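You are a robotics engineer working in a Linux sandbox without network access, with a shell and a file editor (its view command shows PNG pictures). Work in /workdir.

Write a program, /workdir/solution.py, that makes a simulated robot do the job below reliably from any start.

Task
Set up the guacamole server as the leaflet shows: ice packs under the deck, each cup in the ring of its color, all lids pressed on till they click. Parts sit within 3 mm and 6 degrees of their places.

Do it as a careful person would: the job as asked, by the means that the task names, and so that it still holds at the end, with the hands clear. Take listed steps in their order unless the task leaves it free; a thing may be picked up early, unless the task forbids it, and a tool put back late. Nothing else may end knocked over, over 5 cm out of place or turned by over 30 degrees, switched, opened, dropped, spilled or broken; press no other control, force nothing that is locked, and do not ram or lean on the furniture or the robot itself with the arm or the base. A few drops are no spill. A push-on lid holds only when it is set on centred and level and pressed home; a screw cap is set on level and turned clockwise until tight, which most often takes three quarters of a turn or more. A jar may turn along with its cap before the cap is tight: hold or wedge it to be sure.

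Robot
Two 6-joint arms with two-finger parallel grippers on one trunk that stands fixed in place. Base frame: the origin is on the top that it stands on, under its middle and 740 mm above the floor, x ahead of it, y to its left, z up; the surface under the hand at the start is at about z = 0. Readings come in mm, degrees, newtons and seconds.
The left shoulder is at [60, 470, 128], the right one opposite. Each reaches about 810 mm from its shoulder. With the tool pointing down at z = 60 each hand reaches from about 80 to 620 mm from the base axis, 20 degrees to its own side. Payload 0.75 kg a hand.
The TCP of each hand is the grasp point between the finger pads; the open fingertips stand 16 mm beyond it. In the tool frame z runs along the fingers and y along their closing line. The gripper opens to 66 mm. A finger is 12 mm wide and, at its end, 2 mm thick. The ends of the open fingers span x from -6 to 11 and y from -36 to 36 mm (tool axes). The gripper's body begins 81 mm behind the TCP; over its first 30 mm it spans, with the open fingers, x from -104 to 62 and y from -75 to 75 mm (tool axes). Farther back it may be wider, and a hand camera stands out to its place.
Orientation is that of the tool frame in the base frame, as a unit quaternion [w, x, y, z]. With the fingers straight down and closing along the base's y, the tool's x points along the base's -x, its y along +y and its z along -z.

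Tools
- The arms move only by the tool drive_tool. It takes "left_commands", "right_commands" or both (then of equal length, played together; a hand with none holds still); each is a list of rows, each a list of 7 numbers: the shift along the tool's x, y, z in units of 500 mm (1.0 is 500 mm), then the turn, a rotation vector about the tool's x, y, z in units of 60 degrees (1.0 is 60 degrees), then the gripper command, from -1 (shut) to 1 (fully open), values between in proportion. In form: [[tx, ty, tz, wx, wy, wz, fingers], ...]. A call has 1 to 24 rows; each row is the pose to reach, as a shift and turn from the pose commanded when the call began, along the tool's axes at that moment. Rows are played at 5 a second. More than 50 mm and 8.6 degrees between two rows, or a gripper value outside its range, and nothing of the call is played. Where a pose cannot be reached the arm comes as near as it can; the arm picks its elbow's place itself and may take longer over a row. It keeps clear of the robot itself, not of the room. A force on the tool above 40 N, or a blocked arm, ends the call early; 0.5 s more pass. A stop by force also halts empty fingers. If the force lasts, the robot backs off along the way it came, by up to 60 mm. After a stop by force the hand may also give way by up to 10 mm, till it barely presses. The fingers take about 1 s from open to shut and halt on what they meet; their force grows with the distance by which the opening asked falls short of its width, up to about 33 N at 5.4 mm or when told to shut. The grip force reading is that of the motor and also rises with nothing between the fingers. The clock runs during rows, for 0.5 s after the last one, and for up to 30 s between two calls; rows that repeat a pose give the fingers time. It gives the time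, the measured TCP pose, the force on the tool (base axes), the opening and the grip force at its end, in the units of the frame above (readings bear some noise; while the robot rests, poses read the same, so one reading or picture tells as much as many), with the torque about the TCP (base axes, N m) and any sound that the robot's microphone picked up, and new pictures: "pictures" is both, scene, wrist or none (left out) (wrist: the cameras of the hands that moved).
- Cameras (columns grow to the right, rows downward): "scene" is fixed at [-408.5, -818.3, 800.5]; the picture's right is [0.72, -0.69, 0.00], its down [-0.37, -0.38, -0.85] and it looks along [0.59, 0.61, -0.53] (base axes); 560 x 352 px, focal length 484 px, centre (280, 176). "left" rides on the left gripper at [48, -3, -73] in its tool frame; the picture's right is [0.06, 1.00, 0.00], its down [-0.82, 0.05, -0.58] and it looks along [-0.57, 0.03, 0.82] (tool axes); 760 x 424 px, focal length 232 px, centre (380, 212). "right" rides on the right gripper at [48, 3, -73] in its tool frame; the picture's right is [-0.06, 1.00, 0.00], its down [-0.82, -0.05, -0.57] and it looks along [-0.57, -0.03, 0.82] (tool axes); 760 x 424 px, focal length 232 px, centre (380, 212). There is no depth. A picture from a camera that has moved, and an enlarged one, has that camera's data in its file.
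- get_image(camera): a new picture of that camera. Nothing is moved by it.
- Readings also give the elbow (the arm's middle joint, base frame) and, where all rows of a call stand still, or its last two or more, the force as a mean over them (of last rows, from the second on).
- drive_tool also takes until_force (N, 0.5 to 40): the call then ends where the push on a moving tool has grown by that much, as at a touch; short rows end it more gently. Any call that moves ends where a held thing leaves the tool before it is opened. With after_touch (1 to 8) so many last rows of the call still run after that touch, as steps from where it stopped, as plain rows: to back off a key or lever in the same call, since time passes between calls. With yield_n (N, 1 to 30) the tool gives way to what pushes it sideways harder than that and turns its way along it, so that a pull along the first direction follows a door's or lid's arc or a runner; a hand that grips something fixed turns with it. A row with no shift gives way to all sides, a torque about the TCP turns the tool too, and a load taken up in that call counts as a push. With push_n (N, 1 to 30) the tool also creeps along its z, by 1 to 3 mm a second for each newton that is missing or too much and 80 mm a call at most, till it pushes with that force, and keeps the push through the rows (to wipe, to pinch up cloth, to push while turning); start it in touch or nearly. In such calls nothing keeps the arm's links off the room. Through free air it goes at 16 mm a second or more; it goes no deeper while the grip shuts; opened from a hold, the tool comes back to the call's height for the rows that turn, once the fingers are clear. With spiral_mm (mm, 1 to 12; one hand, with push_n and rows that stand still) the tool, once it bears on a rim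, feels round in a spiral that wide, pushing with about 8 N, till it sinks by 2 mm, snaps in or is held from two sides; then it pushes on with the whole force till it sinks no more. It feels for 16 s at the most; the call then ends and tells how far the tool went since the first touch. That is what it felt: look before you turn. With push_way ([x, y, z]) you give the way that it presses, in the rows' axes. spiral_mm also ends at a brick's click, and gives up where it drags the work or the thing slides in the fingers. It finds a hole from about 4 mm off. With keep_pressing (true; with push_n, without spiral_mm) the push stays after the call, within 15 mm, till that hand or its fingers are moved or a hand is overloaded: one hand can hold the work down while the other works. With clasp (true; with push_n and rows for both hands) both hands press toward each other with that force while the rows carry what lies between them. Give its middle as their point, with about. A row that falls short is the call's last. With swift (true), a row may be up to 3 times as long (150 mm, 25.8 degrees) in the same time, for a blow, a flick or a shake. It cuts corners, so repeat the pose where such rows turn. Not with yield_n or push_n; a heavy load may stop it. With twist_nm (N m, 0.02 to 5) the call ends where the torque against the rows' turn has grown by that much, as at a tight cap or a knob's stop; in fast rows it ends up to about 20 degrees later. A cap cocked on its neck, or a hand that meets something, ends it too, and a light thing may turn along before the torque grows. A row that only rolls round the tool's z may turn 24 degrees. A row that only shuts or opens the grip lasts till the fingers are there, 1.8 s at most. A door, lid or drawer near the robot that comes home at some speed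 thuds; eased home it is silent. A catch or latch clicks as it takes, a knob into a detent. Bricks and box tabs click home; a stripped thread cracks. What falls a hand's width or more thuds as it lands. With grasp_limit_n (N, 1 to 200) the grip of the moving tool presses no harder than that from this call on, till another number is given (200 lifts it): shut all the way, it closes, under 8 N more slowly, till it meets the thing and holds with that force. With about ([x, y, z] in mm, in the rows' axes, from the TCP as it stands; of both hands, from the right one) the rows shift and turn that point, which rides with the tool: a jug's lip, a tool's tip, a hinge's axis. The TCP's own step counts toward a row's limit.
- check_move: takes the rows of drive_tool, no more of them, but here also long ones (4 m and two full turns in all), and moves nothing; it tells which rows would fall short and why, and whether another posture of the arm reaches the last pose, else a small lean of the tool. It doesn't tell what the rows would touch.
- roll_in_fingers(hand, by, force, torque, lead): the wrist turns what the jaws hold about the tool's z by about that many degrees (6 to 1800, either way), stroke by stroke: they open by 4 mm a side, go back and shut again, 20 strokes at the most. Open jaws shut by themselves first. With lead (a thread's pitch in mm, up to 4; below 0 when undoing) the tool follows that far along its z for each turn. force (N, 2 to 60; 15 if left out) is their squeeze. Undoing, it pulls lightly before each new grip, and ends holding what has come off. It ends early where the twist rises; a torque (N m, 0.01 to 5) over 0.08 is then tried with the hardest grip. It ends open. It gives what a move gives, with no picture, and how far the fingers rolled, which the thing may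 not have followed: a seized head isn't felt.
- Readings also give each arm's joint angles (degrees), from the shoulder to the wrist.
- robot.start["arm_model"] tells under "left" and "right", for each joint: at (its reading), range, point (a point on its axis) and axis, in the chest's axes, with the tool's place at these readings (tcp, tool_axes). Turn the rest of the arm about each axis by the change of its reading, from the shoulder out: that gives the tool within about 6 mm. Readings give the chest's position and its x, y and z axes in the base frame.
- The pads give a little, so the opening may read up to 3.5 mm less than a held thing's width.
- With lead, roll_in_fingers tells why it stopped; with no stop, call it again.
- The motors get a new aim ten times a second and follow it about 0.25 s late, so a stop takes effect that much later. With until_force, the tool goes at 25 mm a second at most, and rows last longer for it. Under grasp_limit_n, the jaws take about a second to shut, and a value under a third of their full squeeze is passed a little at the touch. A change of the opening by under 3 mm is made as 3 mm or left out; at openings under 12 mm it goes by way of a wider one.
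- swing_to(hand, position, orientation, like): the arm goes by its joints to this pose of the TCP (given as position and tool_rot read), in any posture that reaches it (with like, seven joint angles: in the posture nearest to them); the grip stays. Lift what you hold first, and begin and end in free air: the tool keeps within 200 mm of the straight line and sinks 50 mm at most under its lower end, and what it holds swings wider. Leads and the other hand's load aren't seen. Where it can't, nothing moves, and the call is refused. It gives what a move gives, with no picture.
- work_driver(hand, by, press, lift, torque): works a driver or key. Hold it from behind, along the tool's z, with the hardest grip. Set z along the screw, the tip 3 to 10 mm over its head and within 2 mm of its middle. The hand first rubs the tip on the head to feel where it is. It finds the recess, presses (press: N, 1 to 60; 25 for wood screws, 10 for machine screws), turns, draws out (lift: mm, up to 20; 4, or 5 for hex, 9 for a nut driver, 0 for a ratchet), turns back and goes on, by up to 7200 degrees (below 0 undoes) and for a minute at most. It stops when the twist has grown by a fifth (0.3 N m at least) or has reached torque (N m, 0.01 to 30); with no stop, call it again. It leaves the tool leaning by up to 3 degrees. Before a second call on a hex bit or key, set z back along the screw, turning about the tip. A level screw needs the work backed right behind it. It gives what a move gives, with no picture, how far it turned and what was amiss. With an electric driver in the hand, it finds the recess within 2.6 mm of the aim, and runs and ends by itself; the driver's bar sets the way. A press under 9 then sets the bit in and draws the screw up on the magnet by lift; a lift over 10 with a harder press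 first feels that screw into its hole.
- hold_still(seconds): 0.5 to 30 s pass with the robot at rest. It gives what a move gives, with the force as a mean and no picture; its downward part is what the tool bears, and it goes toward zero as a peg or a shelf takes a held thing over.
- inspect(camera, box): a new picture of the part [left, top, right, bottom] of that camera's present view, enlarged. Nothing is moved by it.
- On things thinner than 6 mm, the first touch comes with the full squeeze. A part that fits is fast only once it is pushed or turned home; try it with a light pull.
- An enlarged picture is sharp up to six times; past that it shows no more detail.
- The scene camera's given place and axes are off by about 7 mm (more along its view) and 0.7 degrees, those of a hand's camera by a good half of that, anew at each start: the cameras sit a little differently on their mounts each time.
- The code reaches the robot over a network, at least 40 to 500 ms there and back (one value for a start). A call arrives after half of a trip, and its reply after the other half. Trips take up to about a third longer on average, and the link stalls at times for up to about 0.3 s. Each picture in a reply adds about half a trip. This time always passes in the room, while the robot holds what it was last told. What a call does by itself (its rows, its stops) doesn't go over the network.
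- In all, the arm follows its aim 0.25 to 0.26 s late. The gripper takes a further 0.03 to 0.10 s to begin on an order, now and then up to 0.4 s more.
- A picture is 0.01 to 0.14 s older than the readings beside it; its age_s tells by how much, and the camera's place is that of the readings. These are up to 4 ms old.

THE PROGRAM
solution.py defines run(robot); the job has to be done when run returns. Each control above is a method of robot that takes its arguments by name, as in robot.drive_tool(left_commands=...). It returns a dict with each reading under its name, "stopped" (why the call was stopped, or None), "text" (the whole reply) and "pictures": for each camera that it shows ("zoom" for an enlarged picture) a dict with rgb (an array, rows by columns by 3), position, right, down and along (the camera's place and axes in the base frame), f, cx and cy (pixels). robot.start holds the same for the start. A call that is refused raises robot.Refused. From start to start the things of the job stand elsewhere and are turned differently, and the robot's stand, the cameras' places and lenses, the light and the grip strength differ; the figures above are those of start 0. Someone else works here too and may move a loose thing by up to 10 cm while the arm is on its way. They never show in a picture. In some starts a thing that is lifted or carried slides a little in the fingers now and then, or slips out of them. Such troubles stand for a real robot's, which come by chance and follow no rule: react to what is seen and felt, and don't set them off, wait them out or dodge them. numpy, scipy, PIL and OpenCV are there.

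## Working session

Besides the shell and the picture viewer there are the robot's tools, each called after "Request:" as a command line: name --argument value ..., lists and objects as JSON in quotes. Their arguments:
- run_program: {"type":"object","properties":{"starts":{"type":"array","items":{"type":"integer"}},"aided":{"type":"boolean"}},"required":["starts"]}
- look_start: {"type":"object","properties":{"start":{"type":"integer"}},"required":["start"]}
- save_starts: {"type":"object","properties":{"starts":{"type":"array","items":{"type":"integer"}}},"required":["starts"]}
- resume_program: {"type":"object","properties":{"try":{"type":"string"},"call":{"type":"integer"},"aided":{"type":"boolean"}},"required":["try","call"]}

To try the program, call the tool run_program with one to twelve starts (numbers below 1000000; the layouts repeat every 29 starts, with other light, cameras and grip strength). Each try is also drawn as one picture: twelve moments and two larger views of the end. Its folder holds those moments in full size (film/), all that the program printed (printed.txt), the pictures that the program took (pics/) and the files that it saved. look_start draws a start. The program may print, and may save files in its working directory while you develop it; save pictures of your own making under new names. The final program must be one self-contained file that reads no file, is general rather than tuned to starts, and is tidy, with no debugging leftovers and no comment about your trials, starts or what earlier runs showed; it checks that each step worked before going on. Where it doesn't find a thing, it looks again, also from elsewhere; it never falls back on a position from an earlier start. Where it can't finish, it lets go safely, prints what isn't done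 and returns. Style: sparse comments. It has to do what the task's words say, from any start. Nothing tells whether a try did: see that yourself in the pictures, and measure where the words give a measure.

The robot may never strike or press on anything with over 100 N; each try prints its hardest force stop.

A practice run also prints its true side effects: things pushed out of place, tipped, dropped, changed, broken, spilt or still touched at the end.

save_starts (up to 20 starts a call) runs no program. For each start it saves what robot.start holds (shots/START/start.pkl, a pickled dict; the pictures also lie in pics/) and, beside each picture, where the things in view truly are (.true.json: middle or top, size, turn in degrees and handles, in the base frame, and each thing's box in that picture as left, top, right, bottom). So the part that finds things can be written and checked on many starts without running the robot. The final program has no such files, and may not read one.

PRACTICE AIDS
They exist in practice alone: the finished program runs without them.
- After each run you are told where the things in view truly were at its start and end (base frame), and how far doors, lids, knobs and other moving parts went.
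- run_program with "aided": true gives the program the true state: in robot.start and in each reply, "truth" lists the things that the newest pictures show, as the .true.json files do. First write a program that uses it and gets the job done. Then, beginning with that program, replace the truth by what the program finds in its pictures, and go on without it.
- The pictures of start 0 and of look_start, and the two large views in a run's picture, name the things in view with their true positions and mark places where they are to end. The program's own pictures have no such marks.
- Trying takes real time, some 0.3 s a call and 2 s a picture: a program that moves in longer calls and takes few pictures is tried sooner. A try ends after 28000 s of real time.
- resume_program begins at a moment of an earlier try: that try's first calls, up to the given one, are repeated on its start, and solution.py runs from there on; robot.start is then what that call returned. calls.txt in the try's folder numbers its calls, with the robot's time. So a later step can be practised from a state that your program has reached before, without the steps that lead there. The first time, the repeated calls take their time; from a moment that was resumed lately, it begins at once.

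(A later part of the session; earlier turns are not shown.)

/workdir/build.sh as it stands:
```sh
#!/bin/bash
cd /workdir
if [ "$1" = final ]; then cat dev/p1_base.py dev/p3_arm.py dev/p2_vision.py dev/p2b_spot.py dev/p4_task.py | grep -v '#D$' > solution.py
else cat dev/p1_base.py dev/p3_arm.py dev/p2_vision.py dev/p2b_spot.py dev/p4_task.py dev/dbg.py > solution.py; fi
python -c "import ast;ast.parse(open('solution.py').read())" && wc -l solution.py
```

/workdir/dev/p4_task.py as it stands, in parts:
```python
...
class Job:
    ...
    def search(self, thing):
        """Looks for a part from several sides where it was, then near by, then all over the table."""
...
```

View /workdir/runs/047_start1006/film.png

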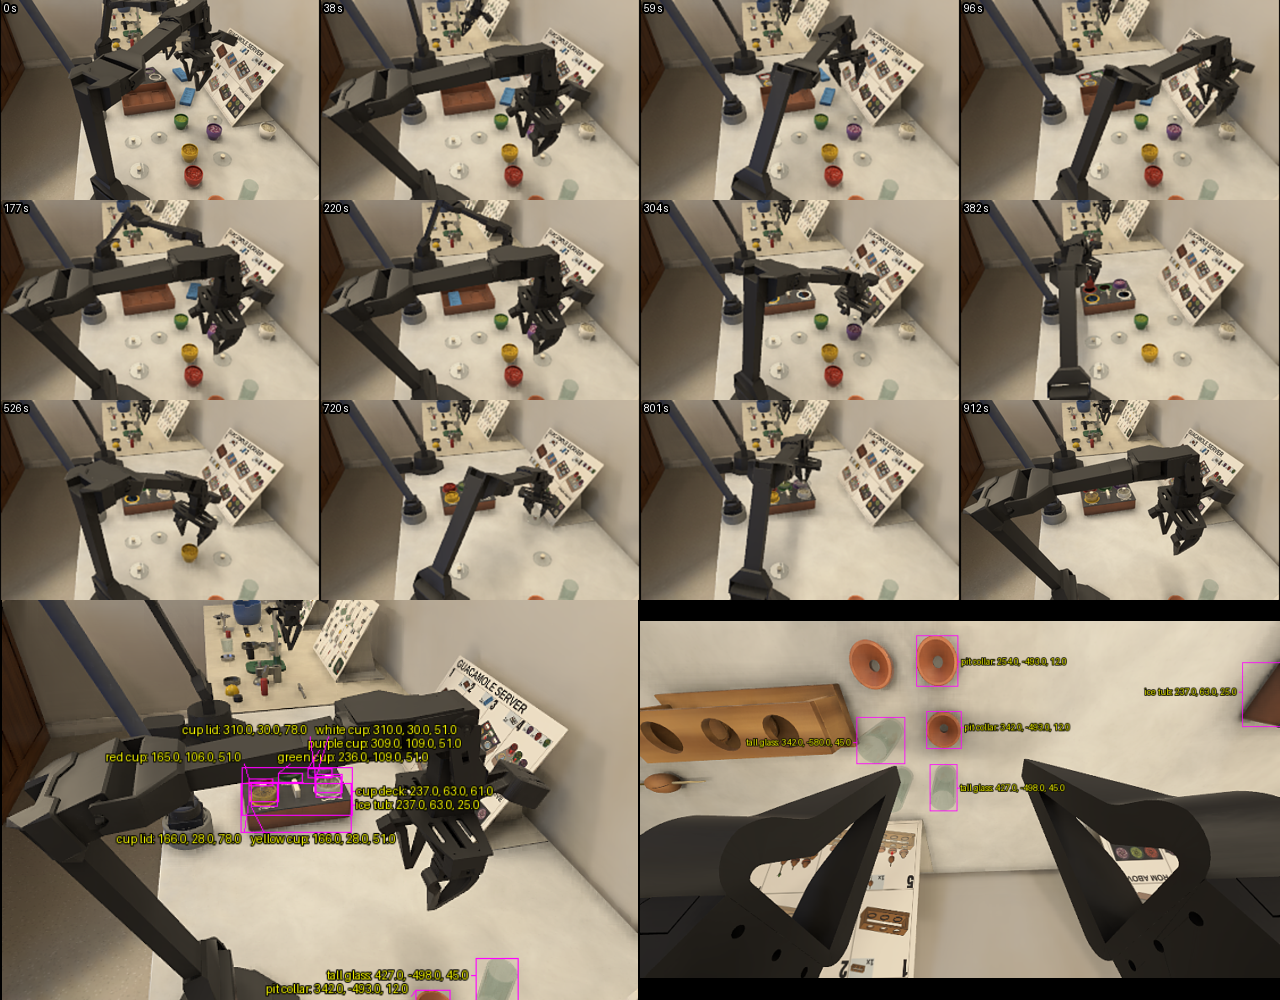

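```bash
cd /workdir; cat dev/p3_arm.py; ls runs/047_start1006/pics | grep png | tr '\n' ' '; cat runs/047_start1006/pics/$(ls runs/047_start1006/pics | grep json | tail -1)
```

```text
# ---------------------------------------------------------------- arms

SHOULDERS = {'left': np.array([60., 470., 128.]), 'right': np.array([60., -470., 128.])}
AXES = np.eye(3)[[2, 1, 1, 2, 1, 2]]
UPPER_ARM, FOREARM, HAND = np.array([60., 0., 300.]), 300., 199.7
LINKS = [0 * UP, UPPER_ARM, FOREARM * UP, 0 * UP, HAND * UP, 0 * UP]
JOINT_RANGE = np.array([[-150, -60, 24, -80, 12, -168], [150, 67, 165, 80, 120, 168]])
STIFFNESS = np.array([0.75, 4.6, 4., 0.18, 0.65, 0.18])  # N m per degree
LONGEST = 600.
FULL_OPENING = 66.
PADS = 10 * UP


def forward(q):
    R, p = np.eye(3), np.zeros(3)
    for angle, axis, link in zip(q, AXES, LINKS):
        R = R @ turn(*(angle * axis))
        p = p + R @ link
    return frame(p, R)


def joint_rates(q, point):
    here = forward(q) @ frame(point)
    return np.array([offset(forward(q + e) @ frame(point), here) for e in 0.01 * np.eye(6)]).T * 100


def backward(T):
    wrist = T[:3, 3] - HAND * T[:3, 2]
    span, upper = norm(wrist), norm(UPPER_ARM)
    kink = np.arctan2(UPPER_ARM[0], UPPER_ARM[2])
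    bend = np.arccos(np.clip((span ** 2 - upper ** 2 - FOREARM ** 2) / (2 * upper * FOREARM), -1, 1))
    lift = np.arccos(wrist[2] / span) - np.arctan2(FOREARM * np.sin(bend), upper + FOREARM * np.cos(bend))
    q = [bearing(wrist), np.degrees(lift - kink), np.degrees(bend + kink)]
    R = (turn(z=q[0]) @ turn(y=q[1] + q[2])).T @ T[:3, :3]
    return np.array(q + [bearing(R[:, 2]), tilt_of(R), bearing([-R[2, 0], R[2, 1]])])


class Arm:
    """One arm. Its poses are true ones: the readings corrected by the fitted errors."""

    def __init__(self, robot, hand):
        self.robot, self.hand, self.shoulder = robot, hand, SHOULDERS[hand]
        self.errors = np.zeros(13)  # six joint offsets, the foot's shift and tilt, the camera's tilt
        self.clicks = 0
        self.read(robot.start)
        self.command, self.goal, self.aimed = self.read_pose, self.pose, self.q
        self.synced = self.parked = False
        self.opening = FULL_OPENING
        self.mount = inv(self.read_pose) @ camera_pose(robot.start['pictures'][hand])
        self.casts = []
        self.way = np.zeros(6)
        self.trim = np.zeros(6)
        self.tip = PADS  # the point that is steered, in the tool's axes

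    def read(self, reply):
        w, *v = reply[self.hand + '_tool_rot']
        spin = unit(np.array(v, float)) * 2 * np.degrees(np.arctan2(norm(v), w))
        self.read_pose = frame(reply[self.hand + '_position'], turn(*spin))
        self.q = backward(frame(-self.shoulder) @ self.read_pose)
        self.width = reply[self.hand + '_gripper_width']
        self.force = np.array(reply[self.hand + '_ft_force'], float)
        self.reply = reply
        self.clicks += bool(re.search('heard.*(snap|click)', reply['text']))

    def foot(self, errors):
        return frame(self.shoulder + errors[6:9], turn(*errors[9:11]))

    def pose_at(self, q, errors=None):
        errors = self.errors if errors is None else errors
        return self.foot(errors) @ forward(q + errors[:6])

    def camera_at(self, q, errors=None):
        errors = self.errors if errors is None else errors
        return self.pose_at(q, errors) @ frame(R=turn(*errors[11:])) @ self.mount

    @property
    def pose(self):
        return self.pose_at(self.q)

    def joints_for(self, T):
        return backward(inv(self.foot(self.errors)) @ T) - self.errors[:6]

    def leeway(self, T):
        """Degrees left to the nearest joint limit; below zero the pose is out of reach."""
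        q = self.joints_for(T)
        return min((q - JOINT_RANGE[0]).min(), (JOINT_RANGE[1] - q).min())

    def aim(self, q, push):
        """The pose to command so that the soft, sticking joints rest at q and press down with push newtons."""
        out = norm(forward(q)[:2, 3])
        sag = np.array([0, -0.0021 * out, -0.4, 0, 0, 0])
        friction = np.array([0.12, 0.0013 * out, 0.35, 0.17, 0.17, 0.2])
        give = -push * np.degrees(joint_rates(q, 16 * UP)[2]) / 1000 / STIFFNESS if push else 0
        return frame(self.shoulder) @ forward(q + sag + friction * self.way + give)

    def play(self, aims, **options):
        grip = float(np.clip(2 * self.opening / FULL_OPENING - 1, -1, 1))
        aims = [T for A, B in zip([self.command] + aims, aims) for T in between(A, B, 48, 7.4)]
        while aims:
            steps = [inv(self.command) @ T for T in aims[:24]]
            steps = list(itertools.takewhile(lambda D: norm(turn_of(D)) < 100, steps))
            part, aims = aims[:len(steps)], aims[len(steps):]
            rows = [[*(D[:3, 3] / 500).tolist(), *(turn_of(D) / 60).tolist(), grip] for D in steps]
            try:
                self.read(self.robot.drive_tool(**{self.hand + '_commands': rows}, **options))
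            except self.robot.Refused as refusal:
                raise Trouble(f'a move of the {self.hand} hand was refused: {refusal}')
            if self.reply['stopped']:
                log('stopped', self.hand, self.reply['stopped'])  #D
                self.command, self.goal, self.aimed = self.read_pose, self.pose, self.q
                self.synced, self.trim = False, np.zeros(6)
                raise Trouble(f'the {self.hand} hand was stopped: {self.reply["stopped"]}')
            self.command = part[-1]

    def follow(self, path, pace):
        """Goes through a list of joint vectors at pace mm a row, easing in and out."""
        knots = [self.aimed] + [q + self.trim for q in path]
        qs = np.vstack([np.linspace(a, b, 8, endpoint=False) for a, b in zip(knots, knots[1:])] + [knots[-1]])
        poses = [forward(q) for q in qs]
        moves = np.array([offset(B, A) for A, B in zip(poses, poses[1:])])
        cost = np.maximum(norm(moves[:, :3], axis=1) / pace, norm(moves[:, 3:], axis=1) / 6.5) + 1e-9
        along = np.concatenate([[0], np.cumsum(cost)])
        speeds = np.ones(int(np.ceil(along[-1])))
        if len(speeds) > 2:
            speeds = np.concatenate([[0.35, 0.7], speeds[2:], [0.7, 0.35]])
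        aims = []
        for s in np.cumsum(speeds) / speeds.sum() * along[-1]:
            q = np.array([np.interp(s, along, column) for column in qs.T])
            self.way = np.clip(self.way * [0.5, 1, 1, 1, 1, 1] + (q - self.aimed) / 0.06, -1, 1)
            aims.append(self.aim(q, 0))
            self.aimed = q
        self.goal = self.pose_at(path[-1])
        self.play(aims)

    def press(self, forces):
        self.play([self.aim(self.aimed, force) for force in forces])

    def line_to(self, T, start=None):
        return [self.joints_for(P) for P in between(self.goal if start is None else start, T, 20, 20)]

    def move(self, T, pace):
        self.follow(self.line_to(T), pace)

    def within_reach(self, T):
        """The pose, drawn in toward the shoulder as far as needed."""
        wrist = T[:3, 3] - HAND * T[:3, 2] - self.foot(self.errors)[:3, 3]
        excess = norm(wrist[:2]) - np.sqrt(LONGEST ** 2 - wrist[2] ** 2)
        return frame(-max(excess, 0) * unit(wrist * [1, 1, 0])) @ T

    def route(self, T, height, bulge):
        """Poses across from here to above T, no lower than height and bowed by the vector bulge."""
        A, B = self.goal, T
        poses = []
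        for t, q in zip(np.linspace(0, 1, 15), np.linspace(self.joints_for(A), self.joints_for(B), 15)):
            p = (1 - t) * A[:3, 3] + t * B[:3, 3] + np.sin(np.pi * t) * bulge
            poses.append(self.within_reach(frame((*p[:2], max(p[2], height)), self.pose_at(q)[:3, :3])))
        return poses

    def travel(self, poses, pace):
        self.trim = np.zeros(6)
        self.follow([q for A, B in zip([self.goal] + poses, poses) for q in self.line_to(B, A)], pace)

    def above(self, T, height):
        """The pose that high over T. A stretched arm swings up from the shoulder, which tilts the tool a little."""
        wrist = T[:3, 3] - HAND * T[:3, 2] - self.shoulder
        excess = norm(wrist[:2]) - np.sqrt(max(norm(wrist), 545) ** 2 - (wrist[2] + height) ** 2)
        spin = np.degrees(max(excess, 0) / HAND) * unit(np.cross(wrist, UP))
        way = UP - T[:3, 1] * T[2, 1] * (abs(T[2, 1]) > 0.1)
        return nudged(T @ frame(self.tip), np.append(height * way, spin)) @ frame(-self.tip)

    def lift(self, height):
        self.move(self.above(self.goal, height), 10)

    def way_to(self, T):
        return offset(T @ frame(self.tip), self.pose @ frame(self.tip))

    def lower(self, T, heights):
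        """Steps down toward T, keeping the tip on its line; tells whether the way was free.

        The big joints never reverse on the way; the light wrist joints take out what is amiss.
        """
        for height in heights:
            self.move(self.above(T, height), 4)
            miss = self.way_to(self.goal)
            log('     miss', height, miss, self.force)  #D
            if miss[2] < (-2.5 if self.force[2] > 12 else -8):
                return False
            rising = self.joints_for(self.above(T, height + 1)) - self.joints_for(self.goal)
            means = np.column_stack([rising, np.eye(6)[:, 3:]])
            effects = (joint_rates(self.q, self.tip) @ means)[[0, 1, 2, 5]]
            change = means @ np.linalg.solve(effects, miss[[0, 1, 2, 5]] * [.5, .5, .3, .5])
            self.trim = np.clip(self.trim + change, -2, 2)
        return True

    def touches(self, T, heights):
        """Goes down the last small steps; tells whether the fingertips met something."""
        free = min(self.force[2], 5)
        for height in heights:
            if not self.lower(T, [height]) or self.force[2] > max(free, 1) + 3:
                return True
        return False

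    def rub_in(self, T, depth):
        """Feels round about T with a part that bears on an edge; tells whether it got down to within depth."""
        shift = np.zeros(3)
        for k, radius in enumerate((0, 0, 1.6, 1.6, 2, 2, 2.4, 2.4)):
            miss = self.way_to(T)[:3]
            log('     rub', miss, self.force, 'ODD' * (k == 1))  #D
            if not depth < -miss[2] < depth + 8:
                break
            shift = np.clip(shift + miss * [1, 1, 0] + turn(z=137 * k) @ [radius, 0, 0], -6, 6)
            self.move(frame(shift - 2 * UP) @ T, 1.5)
        return -self.way_to(T)[2] < depth

    def relax(self):
        """Stops pressing: the joints are aimed at where they are."""
        self.trim = np.zeros(6)
        self.follow([self.joints_for(self.above(self.pose, height)) for height in (-2, 0.5)], 2)

    def sync(self):
        """After a stop the commanded pose is only roughly known; a swing in free air sets it."""
        if not self.synced:
            T = raised(self.read_pose, 5)
            spin = cv2.Rodrigues(T[:3, :3].copy())[0].ravel()
            quaternion = np.append(np.cos(norm(spin) / 2), np.sin(norm(spin) / 2) * unit(spin))
            try:
                self.read(self.robot.swing_to(hand=self.hand, position=T[:3, 3].tolist(),
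                                              orientation=quaternion.tolist(),
                                              like=self.reply[self.hand + '_joint angles']))
            except self.robot.Refused:
                log('sync refused')  #D
                return
            self.command, self.synced, self.goal, self.aimed = T, True, self.pose, self.q

    def grip(self, opening, rows=3):
        self.opening = opening
        self.play([self.command] * rows)

    def look(self):
        self.play([self.command], pictures='wrist')
        if self.hand not in self.reply['pictures']:
            return Shot(self, self.robot.get_image(camera=self.hand)['pictures'][self.hand])
        return Shot(self, self.reply['pictures'][self.hand])


000_left.png 000_right.png 000_scene.png 006_left.png 010_left.png 013_left.png 015_left.png 020_left.png 022_left.png 026_left.png 029_left.png 031_left.png 036_right.png 040_right.png 043_right.png 045_right.png 050_right.png 052_right.png 056_right.png 059_right.png 061_right.png 064_right.png 067_right.png 069_right.png 073_left.png 076_left.png 080_left.png 084_left.png 088_left.png 092_left.png 096_left.png 103_left.png 106_left.png 117_left.png 119_left.png 124_left.png 131_left.png 133_left.png 144_left.png 147_left.png 151_left.png 158_left.png 160_left.png 171_left.png 174_right.png 179_right.png 185_right.png 188_right.png 201_left.png 204_right.png 208_right.png 215_right.png 218_right.png 232_left.png 235_right.png 239_right.png 246_right.png 248_right.png 261_left.png 265_right.png 270_right.png 276_right.png 282_right.png 294_right.png 297_right.png 301_right.png 307_right.png 309_right.png 321_right.png 324_left.png 327_right.png 332_right.png 338_right.png 340_right.png 363_left.png 365_left.png 369_right.png 373_right.png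 379_right.png 381_right.png 402_left.png 404_left.png 407_right.png 411_right.png 418_right.png 420_right.png 442_left.png 444_left.png 447_right.png 451_right.png 457_right.png 460_right.png 480_right.png 482_right.png 484_right.png 489_right.png 495_right.png 497_right.png 515_right.png 519_left.png 521_left.png 523_left.png 525_left.png 527_left.png {"position": [149.0, 72.3, 267.6], "right": [0.9572, 0.289, -0.0132], "down": [0.241, -0.7711, 0.5894], "along": [0.1602, -0.5674, -0.8078], "f": 232.3, "cx": 380.0, "cy": 212.0, "age_s": 0.044}
```

```bash
cd /workdir; awk '{printf "%s:%s%s ", $1,$2,($4=="drive_tool"?"":"("$4")")}' runs/047_start1006/calls.txt | fold -w 4000; echo; cat dev/dbg.py; cat dev/resume.py
```

```text
1:1.0(swing_to) 2:3.4 3:4.4(swing_to) 4:6.5 5:7.5 6:11.9 7:13.3 8:14.3 9:17.0 10:18.0 11:21.3 12:22.2 13:26.4 14:28.7 15:29.6 16:32.2 17:33.1 18:37.5 19:39.5 20:40.5 21:43.1 22:44.1 23:47.5 24:48.5 25:51.0 26:54.1 27:55.1 28:59.3 29:60.6 30:61.6 31:64.4 32:65.3 33:68.7 34:69.6 35:73.7 36:76.1 37:77.0 38:79.6 39:80.5 40:84.8 41:86.8 42:87.8 43:91.2 44:92.2 45:95.5 46:96.5 47:99.2 48:100.2 49:130.2 50:131.1 51:134.1 52:135.0 53:139.5 54:143.7 55:144.6 56:147.7 57:148.7 58:156.8 59:157.9 60:158.9 61:160.1 62:162.2 63:164.2 64:165.1 65:167.1 66:168.1 67:169.1 68:173.7 69:177.5 70:178.5 71:179.6 72:181.8 73:183.8 74:184.8 75:186.9 76:187.8 77:188.8 78:191.2 79:193.1 80:194.1 81:198.1 82:199.0 83:201.2 84:202.3 85:203.5 86:205.4 87:206.8 88:208.5 89:210.3 90:212.0 91:213.8 92:214.8 93:218.2 94:219.2 95:220.4 96:222.5 97:224.8 98:225.7 99:227.9 100:228.9 101:230.0 102:232.4 103:234.3 104:235.3 105:239.1 106:240.0 107:242.2 108:244.0 109:245.2 110:246.9 111:248.3 112:249.6 113:251.4 114:253.1 115:255.5 116:256.5 117:259.1 118:260.1 119:261.2 120:263.4 121:265.3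 122:266.3 123:268.6 124:269.6 125:270.5 126:272.9 127:274.8 128:275.8 129:278.9 130:279.9 131:282.0 132:283.8 133:285.0 134:286.9 135:288.3 136:290.0 137:291.8 138:293.5 139:295.5 140:296.5 141:300.2 142:302.9 143:303.9 144:305.0 145:307.1 146:309.1 147:310.1 148:312.4 149:313.4 150:314.3 151:316.5 152:318.9 153:319.8 154:323.8 155:324.8 156:326.9 157:328.1 158:329.2 159:331.4 160:333.6 161:334.9 162:336.1 163:337.8 164:339.5 165:344.0 166:347.2 167:348.1 168:351.7 169:355.5 170:356.4 171:357.5 172:359.5 173:361.5 174:362.5 175:364.6 176:365.6 177:366.5 178:368.7 179:371.1 180:372.0 181:376.6 182:378.6 183:379.5 184:381.6 185:383.4 186:384.8 187:386.8 188:389.0 189:390.4 190:391.6 191:393.4 192:395.1 193:399.6 194:403.1 195:404.1 196:408.0 197:411.0 198:412.0 199:413.1 200:415.3 201:417.2 202:418.2 203:420.5 204:421.4 205:422.4 206:424.6 207:426.9 208:427.9 209:431.7 210:432.7 211:434.9 212:436.1 213:437.2 214:439.2 215:441.4 216:442.7 217:444.5 218:446.2 219:448.0 220:452.4 221:455.8 222:456.7 223:460.2 224:464.2 225:466.0 226:466.9 227:468.1 228:470.2 229:472.2 230:473.1 231:475.3 232:476.3 233:477.3 234:479.4 235:481.8 236:482.7 237:487.7 238:491.5 239:495.2 240:498.0 241:498.9 242:501.1 243:502.8 244:504.0 245:506.0 246:508.1 247:509.5 248:511.3 249:513.0 250:514.8 251:519.0 252:521.8 253:522.7 254:526.1 255:527.0 256:528.1 257:530.3 258:532.2 259:533.2 260:535.5 261:536.5 262:537.5 263:539.6 264:541.9 265:542.9 266:546.9 267:547.8 268:549.8 269:551.0 270:552.1 271:554.1 272:556.3 273:557.7 274:559.6 275:561.4 276:563.1 277:565.5 278:566.5 279:570.5 280:573.9 281:574.9 282:578.4 283:581.7 284:582.6 285:583.8 286:585.9 287:587.8 288:588.8 289:590.7 290:591.6 291:592.5 292:594.9 293:596.9 294:597.8 295:602.0 296:603.0 297:605.2 298:607.0 299:608.1 300:610.1 301:611.2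 302:612.4 303:614.1 304:615.9 305:617.4 306:618.6 307:619.8 308:621.5 309:622.9 310:624.3 311:625.6 312:626.7 313:628.3 314:630.5 315:631.5(swing_to) 316:635.6 317:638.9 318:639.9 319:641.5 320:642.5 321:646.0 322:649.3 323:650.3 324:651.4 325:653.4 326:655.3 327:656.3 328:658.2 329:659.1 330:660.1 331:662.5 332:664.4 333:665.4 334:669.3 335:670.3 336:672.4 337:673.6 338:674.8 339:676.5 340:677.7 341:678.8 342:680.6 343:682.4 344:683.7 345:684.8 346:686.0 347:687.8 348:689.1 349:690.5 350:691.8 351:693.0 352:694.7 353:698.9 354:702.1 355:703.1 356:704.4 357:705.4 358:709.2 359:712.6 360:713.6 361:714.7 362:716.9 363:718.8 364:719.8 365:721.7 366:722.7 367:723.6 368:726.0 369:728.0 370:728.9 371:734.0 372:735.0 373:737.1 374:738.3 375:739.4 376:741.5 377:742.6 378:744.4 379:746.1 380:747.9 381:749.5 382:750.7 383:751.9 384:753.6 385:755.0 386:756.3 387:757.8 388:759.1 389:760.3 390:762.0 391:766.4 392:770.0 393:771.0 394:773.3 395:774.2 396:778.2 397:780.7 398:781.7 399:782.8 400:785.0 401:786.9 402:787.9 403:789.8 404:790.7 405:791.7 406:794.1 407:796.0 408:797.0 409:801.3 410:802.3 411:804.5 412:806.2 413:807.4 
414:809.2 415:810.4 416:811.6 417:813.3 418:815.1 419:816.5 420:817.6 421:818.8 422:820.6 423:821.9 424:823.2 425:824.6 426:826.0 427:827.1 428:828.9 429:830.8 430:831.7 431:833.9 432:834.8 433:838.4 434:839.4 435:840.5 436:842.8 437:844.7 438:845.7 439:847.6 440:848.6 441:849.6 442:851.9 443:853.9 444:854.8 445:859.0 446:860.0 447:862.1 448:863.3 449:864.6 450:866.6 451:867.7 452:869.5 453:871.2 454:873.0 455:874.7 456:875.9 457:877.1 458:878.9 459:880.3 460:881.7 461:882.9 462:884.6 463:886.8 464:887.8 465:891.9 466:895.2 467:896.2 468:898.4 469:899.4 470:900.7 471:901.7 472:903.8 473:904.8 474:906.9 475:907.9 476:911.7 


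# ---- development harness
import pickle, time, traceback, sys, copy
np.set_printoptions(precision=2, suppress=True, linewidth=220, legacy='1.25')
_OUT = None
_N = [0, 0.]
_TRUTH = []


def log(*a):
    print(f'[{_N[0]} {_N[1]:.0f}s]', *[round(float(x), 2) if isinstance(x, (float, np.floating)) else x for x in a], file=_OUT or sys.stdout, flush=True)


def truth(name, p):
    c = [t for t in _TRUTH if name in t['name']]
    if not c:
        return None
    t = min(c, key=lambda t: norm(np.array(t['centre'][:2]) - p[:2]))
    return t['centre'], t['yaw'], t['tilt'], t['foot_top_z']


_G = [np.eye(4)]
_NAMES = {'ice tub': 'tub', 'ice pack': 'pack', 'cup deck': 'deck', 'cup lid': 'lid'}
_MID = dict(tub=25, pack=10, deck=17.5, lid=10.5, cup=23); _MID['closed cup'] = 23


def _true(thing, tr=None):
    p = apply(_G[0] @ thing.pose, _MID[thing.kind] * UP)
    c = [t for t in tr or _TRUTH if _NAMES.get(t['name'], t['name']) == thing.name.replace('closed ', '')]
    if not c: return p, None
    return p, min(c, key=lambda t: norm(t['centre'] - p))


def note(tag, job=None, shots=None, thing=None, share=None, before=None, arm=None, T=None):
    if tag == 'survey':
        _JOB[:] = [job]
        tr = [t for c in job.robot.calls for t in c['truth'] or []]
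        pr = [(p, t['centre']) for p, t in (_true(x, tr) for x in job.things) if t]
        if pr:
            A, B = np.array(pr)[:, 0, :2], np.array(pr)[:, 1, :2]; a, b = A - A.mean(0), B - B.mean(0)
            R = turn(z=np.degrees(np.arctan2((a[:, 0] * b[:, 1] - a[:, 1] * b[:, 0]).sum(), (a * b).sum())))
            _G[0] = frame((*(B.mean(0) - R[:2, :2] @ A.mean(0)), 0), R); log('survey err', norm(a @ R[:2, :2].T - b, axis=1).round(1))
        log('survey', [(t.name, t.place.round().tolist(), round(support(t, shots, job.things), 2)) for t in job.things])
        for a in job.arms: log(a.errors)
        pickle.dump(([(a.errors, a.mount) for a in job.arms], [(t.kind, t.pose, t.colour) for t in job.things], job.clutter.heights, _G[0]), open('cal.pkl', 'wb'))
    elif share is not None:
        p, t = _true(thing); d = offset(thing.pose, before)
        if tag == 'in hand': d = d @ np.kron(np.eye(2), thing.base.pose[:3, :3])
        log(' ', tag, thing.name, round(share, 2), d.round(1), *(('err', (p - t['centre']).round(1), 'tilt', t['tilt'], round(tilt_of(thing.pose), 1)) if t else ()))
        _FITS.append(dict(i=_N[0], tag=tag, share=share, k=job.things.index(thing) if thing in job.things else -1, before=before, things=[(t.kind, t.pose, t.colour) for t in job.things]))
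    else:
        log(' ', tag, thing.name, offset(arm.pose, T).round(1), 'F', arm.force)


_FITS = []


_JOB = []
_SEEN = {}


def _watch(r, tr):
    if not _JOB or not tr: return
    job = _JOB[0]
    for thing in job.things:
        if thing.base in job.arms:
            a = copy.copy(thing.base); a.read(r)
            p = apply(_G[0] @ a.pose @ thing.on_base, _MID[thing.kind] * UP)
            c = [t for t in tr if _NAMES.get(t['name'], t['name']) == thing.name.replace('closed ', '')]
            if not c: continue
            t = min(c, key=lambda t: norm(t['centre'] - p))
            now = apply(inv(_G[0] @ a.pose), t['centre'])
            if thing not in _SEEN or norm(now - _SEEN[thing]) > 3.8:
                log('   TRUE in hand' if thing not in _SEEN else '   TRUE SLIDE', thing.name, now.round(1), 'tilt', t['tilt'], t['centre'], 'w', a.width); _SEEN[thing] = now
        else:
            _SEEN.pop(thing, None)


class _Spy:
    def __init__(s, robot):
        s._r = robot; s.Refused = robot.Refused; s.calls = []
        s.start = s._keep('start', {}, robot.start)

    def _keep(s, name, k, r):
        r = dict(r); t = r.pop('truth', None)
        if t: _TRUTH[:] = t
        c = dict(r); c['truth'] = t; c['call'] = (name, k)
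        c['pictures'] = {n: {a: b for a, b in p.items() if a != 'rgb'} for n, p in r.get('pictures', {}).items()}
        s.calls.append(c); _N[0] = len(s.calls) - 1; _N[1] = r.get('time_s', _N[1])
        _watch(r, t)
        for line in r['text'].split('\n'):
            if not line.startswith(('left', 'right', 'chest', 'time_s', 'stopped', 'taken', 'stops so far')) and 'times;' not in line: log('  TEXT', line)
        return r

    def __getattr__(s, name):
        return lambda **k: s._keep(name, k, getattr(s._r, name)(**k))


def _wrap(f):
    def run(robot):
        global _OUT
        _OUT = open('log.txt', 'w'); spy = _Spy(robot)
        try:
            f(spy)
        except Exception:
            log(traceback.format_exc()); print('EXC', traceback.format_exc()[-300:])
        log('cpu', time.process_time())
        pickle.dump(_FITS, open('fits.pkl', 'wb'))
        pickle.dump(spy.calls, open('log.pkl', 'wb'))
    return run


run = _wrap(run)
"""python dev/resume.py RUN CALL 'code'  -> solution.py that restores the job's state and runs code"""
import sys,pickle,subprocess,numpy as np,base64,zlib
run,call,code=sys.argv[1],int(sys.argv[2]),sys.argv[3]
pre=sys.argv[4] if len(sys.argv)>4 else 'pass'
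subprocess.run('./build.sh')
cal=pickle.load(open(f'runs/{run}/cal.pkl','rb'));f=[f for f in pickle.load(open(f'runs/{run}/fits.pkl','rb')) if f['i']<=call]
things=f[-1]['things'] if f else cal[1]
exec(open('dev/off.py').read().replace("def load(run)","def _load(run)"))
run=sys.argv[1];shots,_t=survey_shots('runs/'+run,24 if int(run[:3])>41 else 22);cal=(cal[0],cal[1],Clutter(shots,_t).heights,cal[3]);casts={s.arm.hand:s.arm.casts[:9] for s in shots};L=pickle.load(open(f'runs/{run}/log.pkl','rb'))
blob=base64.b64encode(zlib.compress(pickle.dumps((cal,things,casts,L[0]['pictures']))))
open('solution.py','a').write(f'''

def _resumed(robot):
    import base64,zlib
    cal,things,casts,pics=pickle.loads(zlib.decompress(base64.b64decode({blob!r})))
    exec({pre!r},globals(),locals());robot.start=dict(robot.calls[-1])
    robot.start['pictures']=pics
    job=Job(robot);_JOB[:]=[job];_G[0]=cal[3];pickle.dump(cal,open('cal.pkl','wb'))
    for a,(e,m) in zip(job.arms,cal[0]):
        a.errors,a.mount,a.casts=e,m,casts[a.hand];a.goal=a.pose;a.opening=a.width;a.sync()
    job.things=[Thing(*t) for t in things]
    c=job.clutter=Clutter.__new__(Clutter);solid=np.arange(0,400,10)[:,None,None]<cal[2]
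    c.gaps=10*np.where(solid,0.5-ndimage.distance_transform_edt(solid),ndimage.distance_transform_edt(~solid)-0.5)
    tub,deck=job.parts('tub')[0],job.parts('deck')[0]
    for p in job.parts('pack'):
        if norm(p.place-tub.place)<70: p.ride_on(tub)
    if deck.pose[2,3]>30:
        tub.ride_on(deck)
        for c in job.cups():
            if c.pose[2,3]>20:
                c.pose=deck.pose@flat(*RINGS[c.colour],-15);c.ride_on(deck)
                for l in job.parts('lid'):
                    if l.pose[2,3]>40 and norm(l.place-c.place)<15: job.things.remove(l);c.kind='closed cup'
    exec({code!r},globals(),locals())
    for a in job.arms: job.park(a)
run=_wrap(_resumed)
''')
```

```bash
cd /workdir; cat > tmp/press.py <<'EOF'
import glob,re,numpy as np
rows=[]
for f in sorted(glob.glob('runs/04[0-6]_*/log.txt')):
    cur=[]
    for l in open(f):
        m=re.search(r'press (\d+) \[(.*?)\] \[(.*?)\]',l)
        if m:
            if int(m[1])==7 and cur: rows.append((f,cur));cur=[]
            F=np.array(m[3].split(),float);w=np.array(m[2].split(),float)
            cur.append((int(m[1]),round(np.linalg.norm(F),1),round(F[2],1),round(w[2],1)))
    if cur: rows.append((f,cur))
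print(len(rows))
last=np.array([c[-1] for f,c in rows])
print('nominal at end',np.percentile(last[:,0]-3,[0,10,50,90,100]),'norm',np.percentile(last[:,1],[0,10,50,90,99,100]))
for f,c in sorted(rows,key=lambda r:-max(x[1] for x in r[1]))[:14]: print(f[5:-8],[tuple(map(float,x)) for x in c])
EOF
python tmp/press.py
cat > solution.py <<'EOF'
def run(robot):
    print(robot.start['text'])
EOF
```

```text
182
nominal at end [ 7.  7. 13. 16. 19.] norm [ 9.2   12.7   17.2   23.28  28.695 31.9  ]
044_start67 [(7.0, 7.2, 1.7, -4.3), (10.0, 13.5, 6.7, -1.8), (13.0, 13.2, 7.9, -1.7), (16.0, 14.6, 14.5, -1.7), (19.0, 26.0, 22.3, -1.3), (22.0, 31.9, 27.0, -0.6)]
040_start18 [(7.0, 5.3, 2.5, -2.7), (10.0, 11.0, 10.1, -2.1), (13.0, 14.3, 12.6, -2.0), (16.0, 18.0, 17.9, -1.3), (19.0, 29.1, 24.1, -0.9)]
044_start71 [(7.0, 17.4, -1.4, -2.1), (10.0, 10.3, 9.7, -2.0), (13.0, 17.1, 16.7, -1.9), (16.0, 18.6, 18.4, -1.9), (19.0, 24.9, 23.5, -1.7), (22.0, 28.6, 25.6, -0.9)]
041_start57 [(7.0, 7.0, 6.7, -2.2), (10.0, 15.0, 14.9, -1.8), (13.0, 16.5, 16.5, -1.8), (16.0, 17.5, 17.5, -1.7), (19.0, 23.0, 22.6, -1.5), (22.0, 26.6, 26.5, -0.5)]
045_start66 [(7.0, 14.4, 0.2, -2.0), (10.0, 10.7, 10.5, -1.4), (13.0, 16.9, 15.3, -1.5), (16.0, 19.0, 17.2, -1.4), (19.0, 26.6, 21.2, -0.3)]
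044_start67 [(7.0, 10.0, -0.1, -3.8), (10.0, 10.9, 10.8, -2.2), (13.0, 13.3, 12.8, -2.1), (16.0, 23.6, 20.9, -1.8), (19.0, 26.1, 22.4, -1.0)]
043_start56 [(7.0, 4.9, 4.8, -1.9), (10.0, 13.3, 13.2, -1.6), (13.0, 19.1, 18.1, -1.4), (16.0, 20.2, 20.1, -1.4), (19.0, 25.4, 25.2, -0.4)]
040_start17 [(7.0, 7.9, 7.7, -1.8), (10.0, 17.2, 16.5, -1.6), (13.0, 19.6, 18.7, -1.6), (16.0, 20.6, 20.2, -1.5), (19.0, 25.3, 24.5, -0.6)]
042_start43 [(7.0, 5.3, 1.3, -3.4), (10.0, 9.8, 7.5, -2.2), (13.0, 17.3, 15.9, -2.1), (16.0, 14.8, 14.2, -2.1), (19.0, 15.9, 15.8, -1.8), (22.0, 24.9, 22.1, -1.0)]
045_start69 [(7.0, 7.8, 7.5, -1.6), (10.0, 13.8, 13.7, -1.4), (13.0, 16.0, 15.7, -1.3), (16.0, 18.0, 18.0, -1.2), (19.0, 24.9, 24.3, -0.4)]
046_start80 [(7.0, 4.5, 4.3, -4.9), (10.0, 9.8, 9.8, -2.1), (13.0, 11.8, 9.7, -2.1), (16.0, 20.8, 18.0, -1.9), (19.0, 24.7, 19.8, -1.2)]
043_start55 [(7.0, 3.9, 3.4, -2.4), (10.0, 14.8, 14.3, -1.2), (13.0, 20.1, 19.8, -1.2), (16.0, 20.3, 17.7, -1.1), (19.0, 24.5, 24.2, -0.4)]
040_start21 [(7.0, 8.8, 5.6, -1.6), (10.0, 16.6, 15.1, -1.1), (13.0, 20.2, 18.5, -1.1), (16.0, 20.2, 19.8, -0.9), (19.0, 24.2, 23.0, 0.2)]
042_start55 [(7.0, 5.3, 5.2, -1.6), (10.0, 11.8, 11.3, -1.1), (13.0, 17.7, 17.4, -1.1), (16.0, 19.3, 18.5, -1.0), (19.0, 24.2, 24.2, -0.0)]
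```

Request:
resume_program --try "047_start1006" --call 311

```text
start 1006: the program ran to its end; ended at 626 s after 0 calls; force stops 0; side effects: server purple lid is still touched; picture: runs/048_start1006/film.png
truly, at the start (base frame, mm): ice tub middle [237.0, 63.0, 25.0], turned -179.0 degrees; ice pack middle [462.0, 269.0, 10.0], turned -172.0 degrees; ice pack middle [433.0, 55.0, 10.0], turned -29.0 degrees; cup deck middle [239.0, 285.0, 18.0], turned 15.0 degrees; green cup middle [342.0, -135.0, 23.0], turned -76.0 degrees; red cup middle [305.0, -395.0, 23.0], turned -66.0 degrees; purple cup middle [447.0, -219.0, 23.0], turned -122.0 degrees; yellow cup middle [323.0, -302.0, 23.0], turned 89.0 degrees; white cup middle [647.0, -258.0, 23.0], turned 79.0 degrees; cup lid middle [143.0, -184.0, 11.0], turned -130.0 degrees; cup lid middle [146.0, -321.0, 11.0], turned 107.0 degrees; cup lid middle [242.0, -182.0, 11.0], turned -74.0 degrees; cup lid middle [435.0, -331.0, 11.0], turned 20.0 degrees; cup lid middle [492.0, -130.0, 11.0], turned -90.0 degrees; guacamole server leaflet middle [638.0, 25.0, 133.0], turned -90.0 degrees; tall glass middle [427.0, -498.0, 45.0], turned -90.0 degrees
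truly, at the end (base frame, mm): ice tub middle [237.0, 63.0, 25.0], turned -179.0 degrees; ice pack middle [291.0, 63.0, 16.0], turned -179.0 degrees; ice pack middle [182.0, 64.0, 16.0], turned 1.0 degrees; cup deck middle [237.0, 64.0, 61.0], turned 1.0 degrees; green cup middle [237.0, 110.0, 51.0], turned -89.0 degrees; red cup middle [164.0, 110.0, 51.0], turned 55.0 degrees; purple cup middle [309.0, 110.0, 51.0], turned -89.0 degrees; yellow cup middle [166.0, 31.0, 51.0], turned 106.0 degrees; white cup middle [310.0, 33.0, 51.0], turned 49.0 degrees; cup lid middle [143.0, -184.0, 11.0], turned -130.0 degrees; cup lid middle [146.0, -321.0, 11.0], turned 107.0 degrees; cup lid middle [309.0, 110.0, 79.0], turned -59.0 degrees; cup lid middle [435.0, -331.0, 11.0], turned 20.0 degrees; cup lid middle [492.0, -130.0, 11.0], turned -90.0 degrees; guacamole server leaflet middle [638.0, 25.0, 133.0], turned -90.0 degrees; clamp knob middle [152.0, 700.0, 10.0], turned -90.0 degrees
time_s: 625.6
left_position: [301.3, 475.9, 260.6]
left_tool_rot: [0.012, -0.005, 1.0, 0.0]
left_ft_force: [0.9, 0.1, -0.3]
left_wrist_torque: [0.03, -0.03, 0.01]
left_gripper_width: 65.9
left_grasp_force: 0.0
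left_joint angles: [-1.4, -22.8, 0.0, 106.6, 0.0, 94.9, -0.9]
left_elbow: [-1.9, 468.1, 428.0]
right_position: [304.3, 111.0, 113.1]
right_tool_rot: [0.15, -0.478, 0.854, 0.136]
right_ft_force: [4.4, 13.0, 17.1]
right_wrist_torque: [0.04, -0.04, 0.03]
right_gripper_width: 0.0
right_grasp_force: 15.1
right_joint angles: [66.6, 44.0, 0.0, 47.2, 2.2, 65.5, 7.5]
right_elbow: [160.0, -239.8, 303.0]
right joints allow a turn about the tool's z of: [160.0, -180.0]
chest position: [0.0, 0.3, 128.0]
chest axes: [[1.0, 0.0, 0.0002], [0.0, 1.0, 0.0001], [-0.0002, -0.0001, 1.0]]
```

Request:
resume_program --try "047_start1006" --call 312

```text
start 1006: the program ran to its end; ended at 627 s after 0 calls; force stops 1, the hardest at 40 N; side effects: server purple lid is still touched; picture: runs/049_start1006/film.png
truly, at the start (base frame, mm): ice tub middle [237.0, 63.0, 25.0], turned -179.0 degrees; ice pack middle [462.0, 269.0, 10.0], turned -172.0 degrees; ice pack middle [433.0, 55.0, 10.0], turned -29.0 degrees; cup deck middle [239.0, 285.0, 18.0], turned 15.0 degrees; green cup middle [342.0, -135.0, 23.0], turned -76.0 degrees; red cup middle [305.0, -395.0, 23.0], turned -66.0 degrees; purple cup middle [447.0, -219.0, 23.0], turned -122.0 degrees; yellow cup middle [323.0, -302.0, 23.0], turned 89.0 degrees; white cup middle [647.0, -258.0, 23.0], turned 79.0 degrees; cup lid middle [143.0, -184.0, 11.0], turned -130.0 degrees; cup lid middle [146.0, -321.0, 11.0], turned 107.0 degrees; cup lid middle [242.0, -182.0, 11.0], turned -74.0 degrees; cup lid middle [435.0, -331.0, 11.0], turned 20.0 degrees; cup lid middle [492.0, -130.0, 11.0], turned -90.0 degrees; guacamole server leaflet middle [638.0, 25.0, 133.0], turned -90.0 degrees; tall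 glass middle [427.0, -498.0, 45.0], turned -90.0 degrees
truly, at the end (base frame, mm): ice tub middle [237.0, 63.0, 25.0], turned -179.0 degrees; cup deck middle [236.0, 64.0, 61.0], turned 1.0 degrees; green cup middle [235.0, 110.0, 51.0], turned -88.0 degrees; red cup middle [164.0, 108.0, 51.0], turned 100.0 degrees; purple cup middle [308.0, 111.0, 51.0], turned -91.0 degrees; yellow cup middle [165.0, 29.0, 51.0], turned 101.0 degrees; white cup middle [310.0, 32.0, 51.0], turned 54.0 degrees; cup lid middle [143.0, -184.0, 11.0], turned -130.0 degrees; cup lid middle [146.0, -321.0, 11.0], turned 107.0 degrees; cup lid middle [308.0, 111.0, 78.0], turned -60.0 degrees; cup lid middle [435.0, -331.0, 11.0], turned 20.0 degrees; cup lid middle [492.0, -130.0, 11.0], turned -90.0 degrees; guacamole server leaflet middle [638.0, 25.0, 133.0], turned -90.0 degrees; lever rod middle [377.0, 726.0, 7.0], turned 90.0 degrees; clamp knob middle [152.0, 700.0, 10.0], turned -90.0 degrees; small lemon half middle [137.0, 772.0, 17.0], turned -90.0 degrees
time_s: 626.7
left_position: [301.3, 475.9, 260.6]
left_tool_rot: [0.012, -0.005, 1.0, 0.0]
left_ft_force: [0.9, 0.1, -0.3]
left_wrist_torque: [0.03, -0.03, 0.01]
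left_gripper_width: 65.9
left_grasp_force: 0.0
left_joint angles: [-1.4, -22.8, 0.0, 106.6, 0.0, 94.9, -0.9]
left_elbow: [-1.9, 468.1, 428.0]
right_position: [305.0, 109.9, 112.9]
right_tool_rot: [0.15, -0.48, 0.854, 0.131]
right_ft_force: [2.2, 6.3, 1.7]
right_wrist_torque: [-0.21, 0.06, 0.05]
right_gripper_width: 0.0
right_grasp_force: 0.0
right_joint angles: [66.6, 44.2, 0.0, 46.8, 1.6, 66.2, 7.6]
right_elbow: [160.0, -238.8, 302.0]
right joints allow a turn about the tool's z of: [160.0, -180.0]
chest position: [0.0, 0.3, 128.0]
chest axes: [[1.0, 0.0, 0.0], [0.0, 1.0, 0.0], [0.0, 0.0, 1.0]]
heard: snap
stops so far: 1, the hardest at 40 N
stopped in row 2 (right hand): the force on the tool passed its limit at 40 N (the readings are from after the stop); the commanded pose is now the measured one
```

```bash
cd /workdir; ./build.sh final; diff solution.py tmp/final_a.py && echo same; grep -n swing runs/047_start1002/calls.txt; ls runs/047_start1002/pics | grep png | tr '\n' ' '
```

```text
1442 solution.py
same
1:1 1.0 s swing_to
3:3 4.4 s swing_to
144:144 289.1 s swing_to
000_left.png 000_right.png 000_scene.png 006_left.png 010_left.png 012_left.png 015_left.png 019_left.png 022_left.png 026_left.png 029_left.png 031_left.png 035_right.png 039_right.png 041_right.png 044_right.png 048_right.png 051_right.png 055_right.png 058_right.png 060_right.png 063_right.png 066_right.png 068_right.png 072_left.png 075_left.png 078_left.png 082_left.png 089_left.png 092_left.png 103_left.png 105_left.png 110_left.png 117_left.png 119_left.png 130_left.png 133_left.png 137_left.png 144_left.png 146_left.png 157_left.png 161_right.png 165_right.png 177_right.png 181_right.png 184_right.png 186_right.png 191_right.png 197_right.png 199_right.png 211_right.png 213_right.png 218_right.png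 224_right.png 226_right.png 238_right.png 240_right.png 245_right.png 251_right.png 253_right.png 265_right.png 267_right.png 272_right.png 278_right.png 280_right.png 292_right.png 294_right.png 298_right.png 305_right.png 307_right.png 318_right.png 321_right.png 323_right.png 327_right.png 333_right.png 335_right.png 354_right.png 356_right.png 358_right.png 363_right.png 369_right.png 371_right.png 390_right.png 392_right.png 394_right.png 398_right.png 404_right.png 407_right.png 425_right.png 427_right.png 430_right.png 434_right.png 440_right.png 442_right.png 463_right.png 465_right.png 468_right.png 472_right.png 478_right.png 482_right.png 500_right.png 502_right.png 504_right.png 506_right.png 508_right.png 511_right.png 
```

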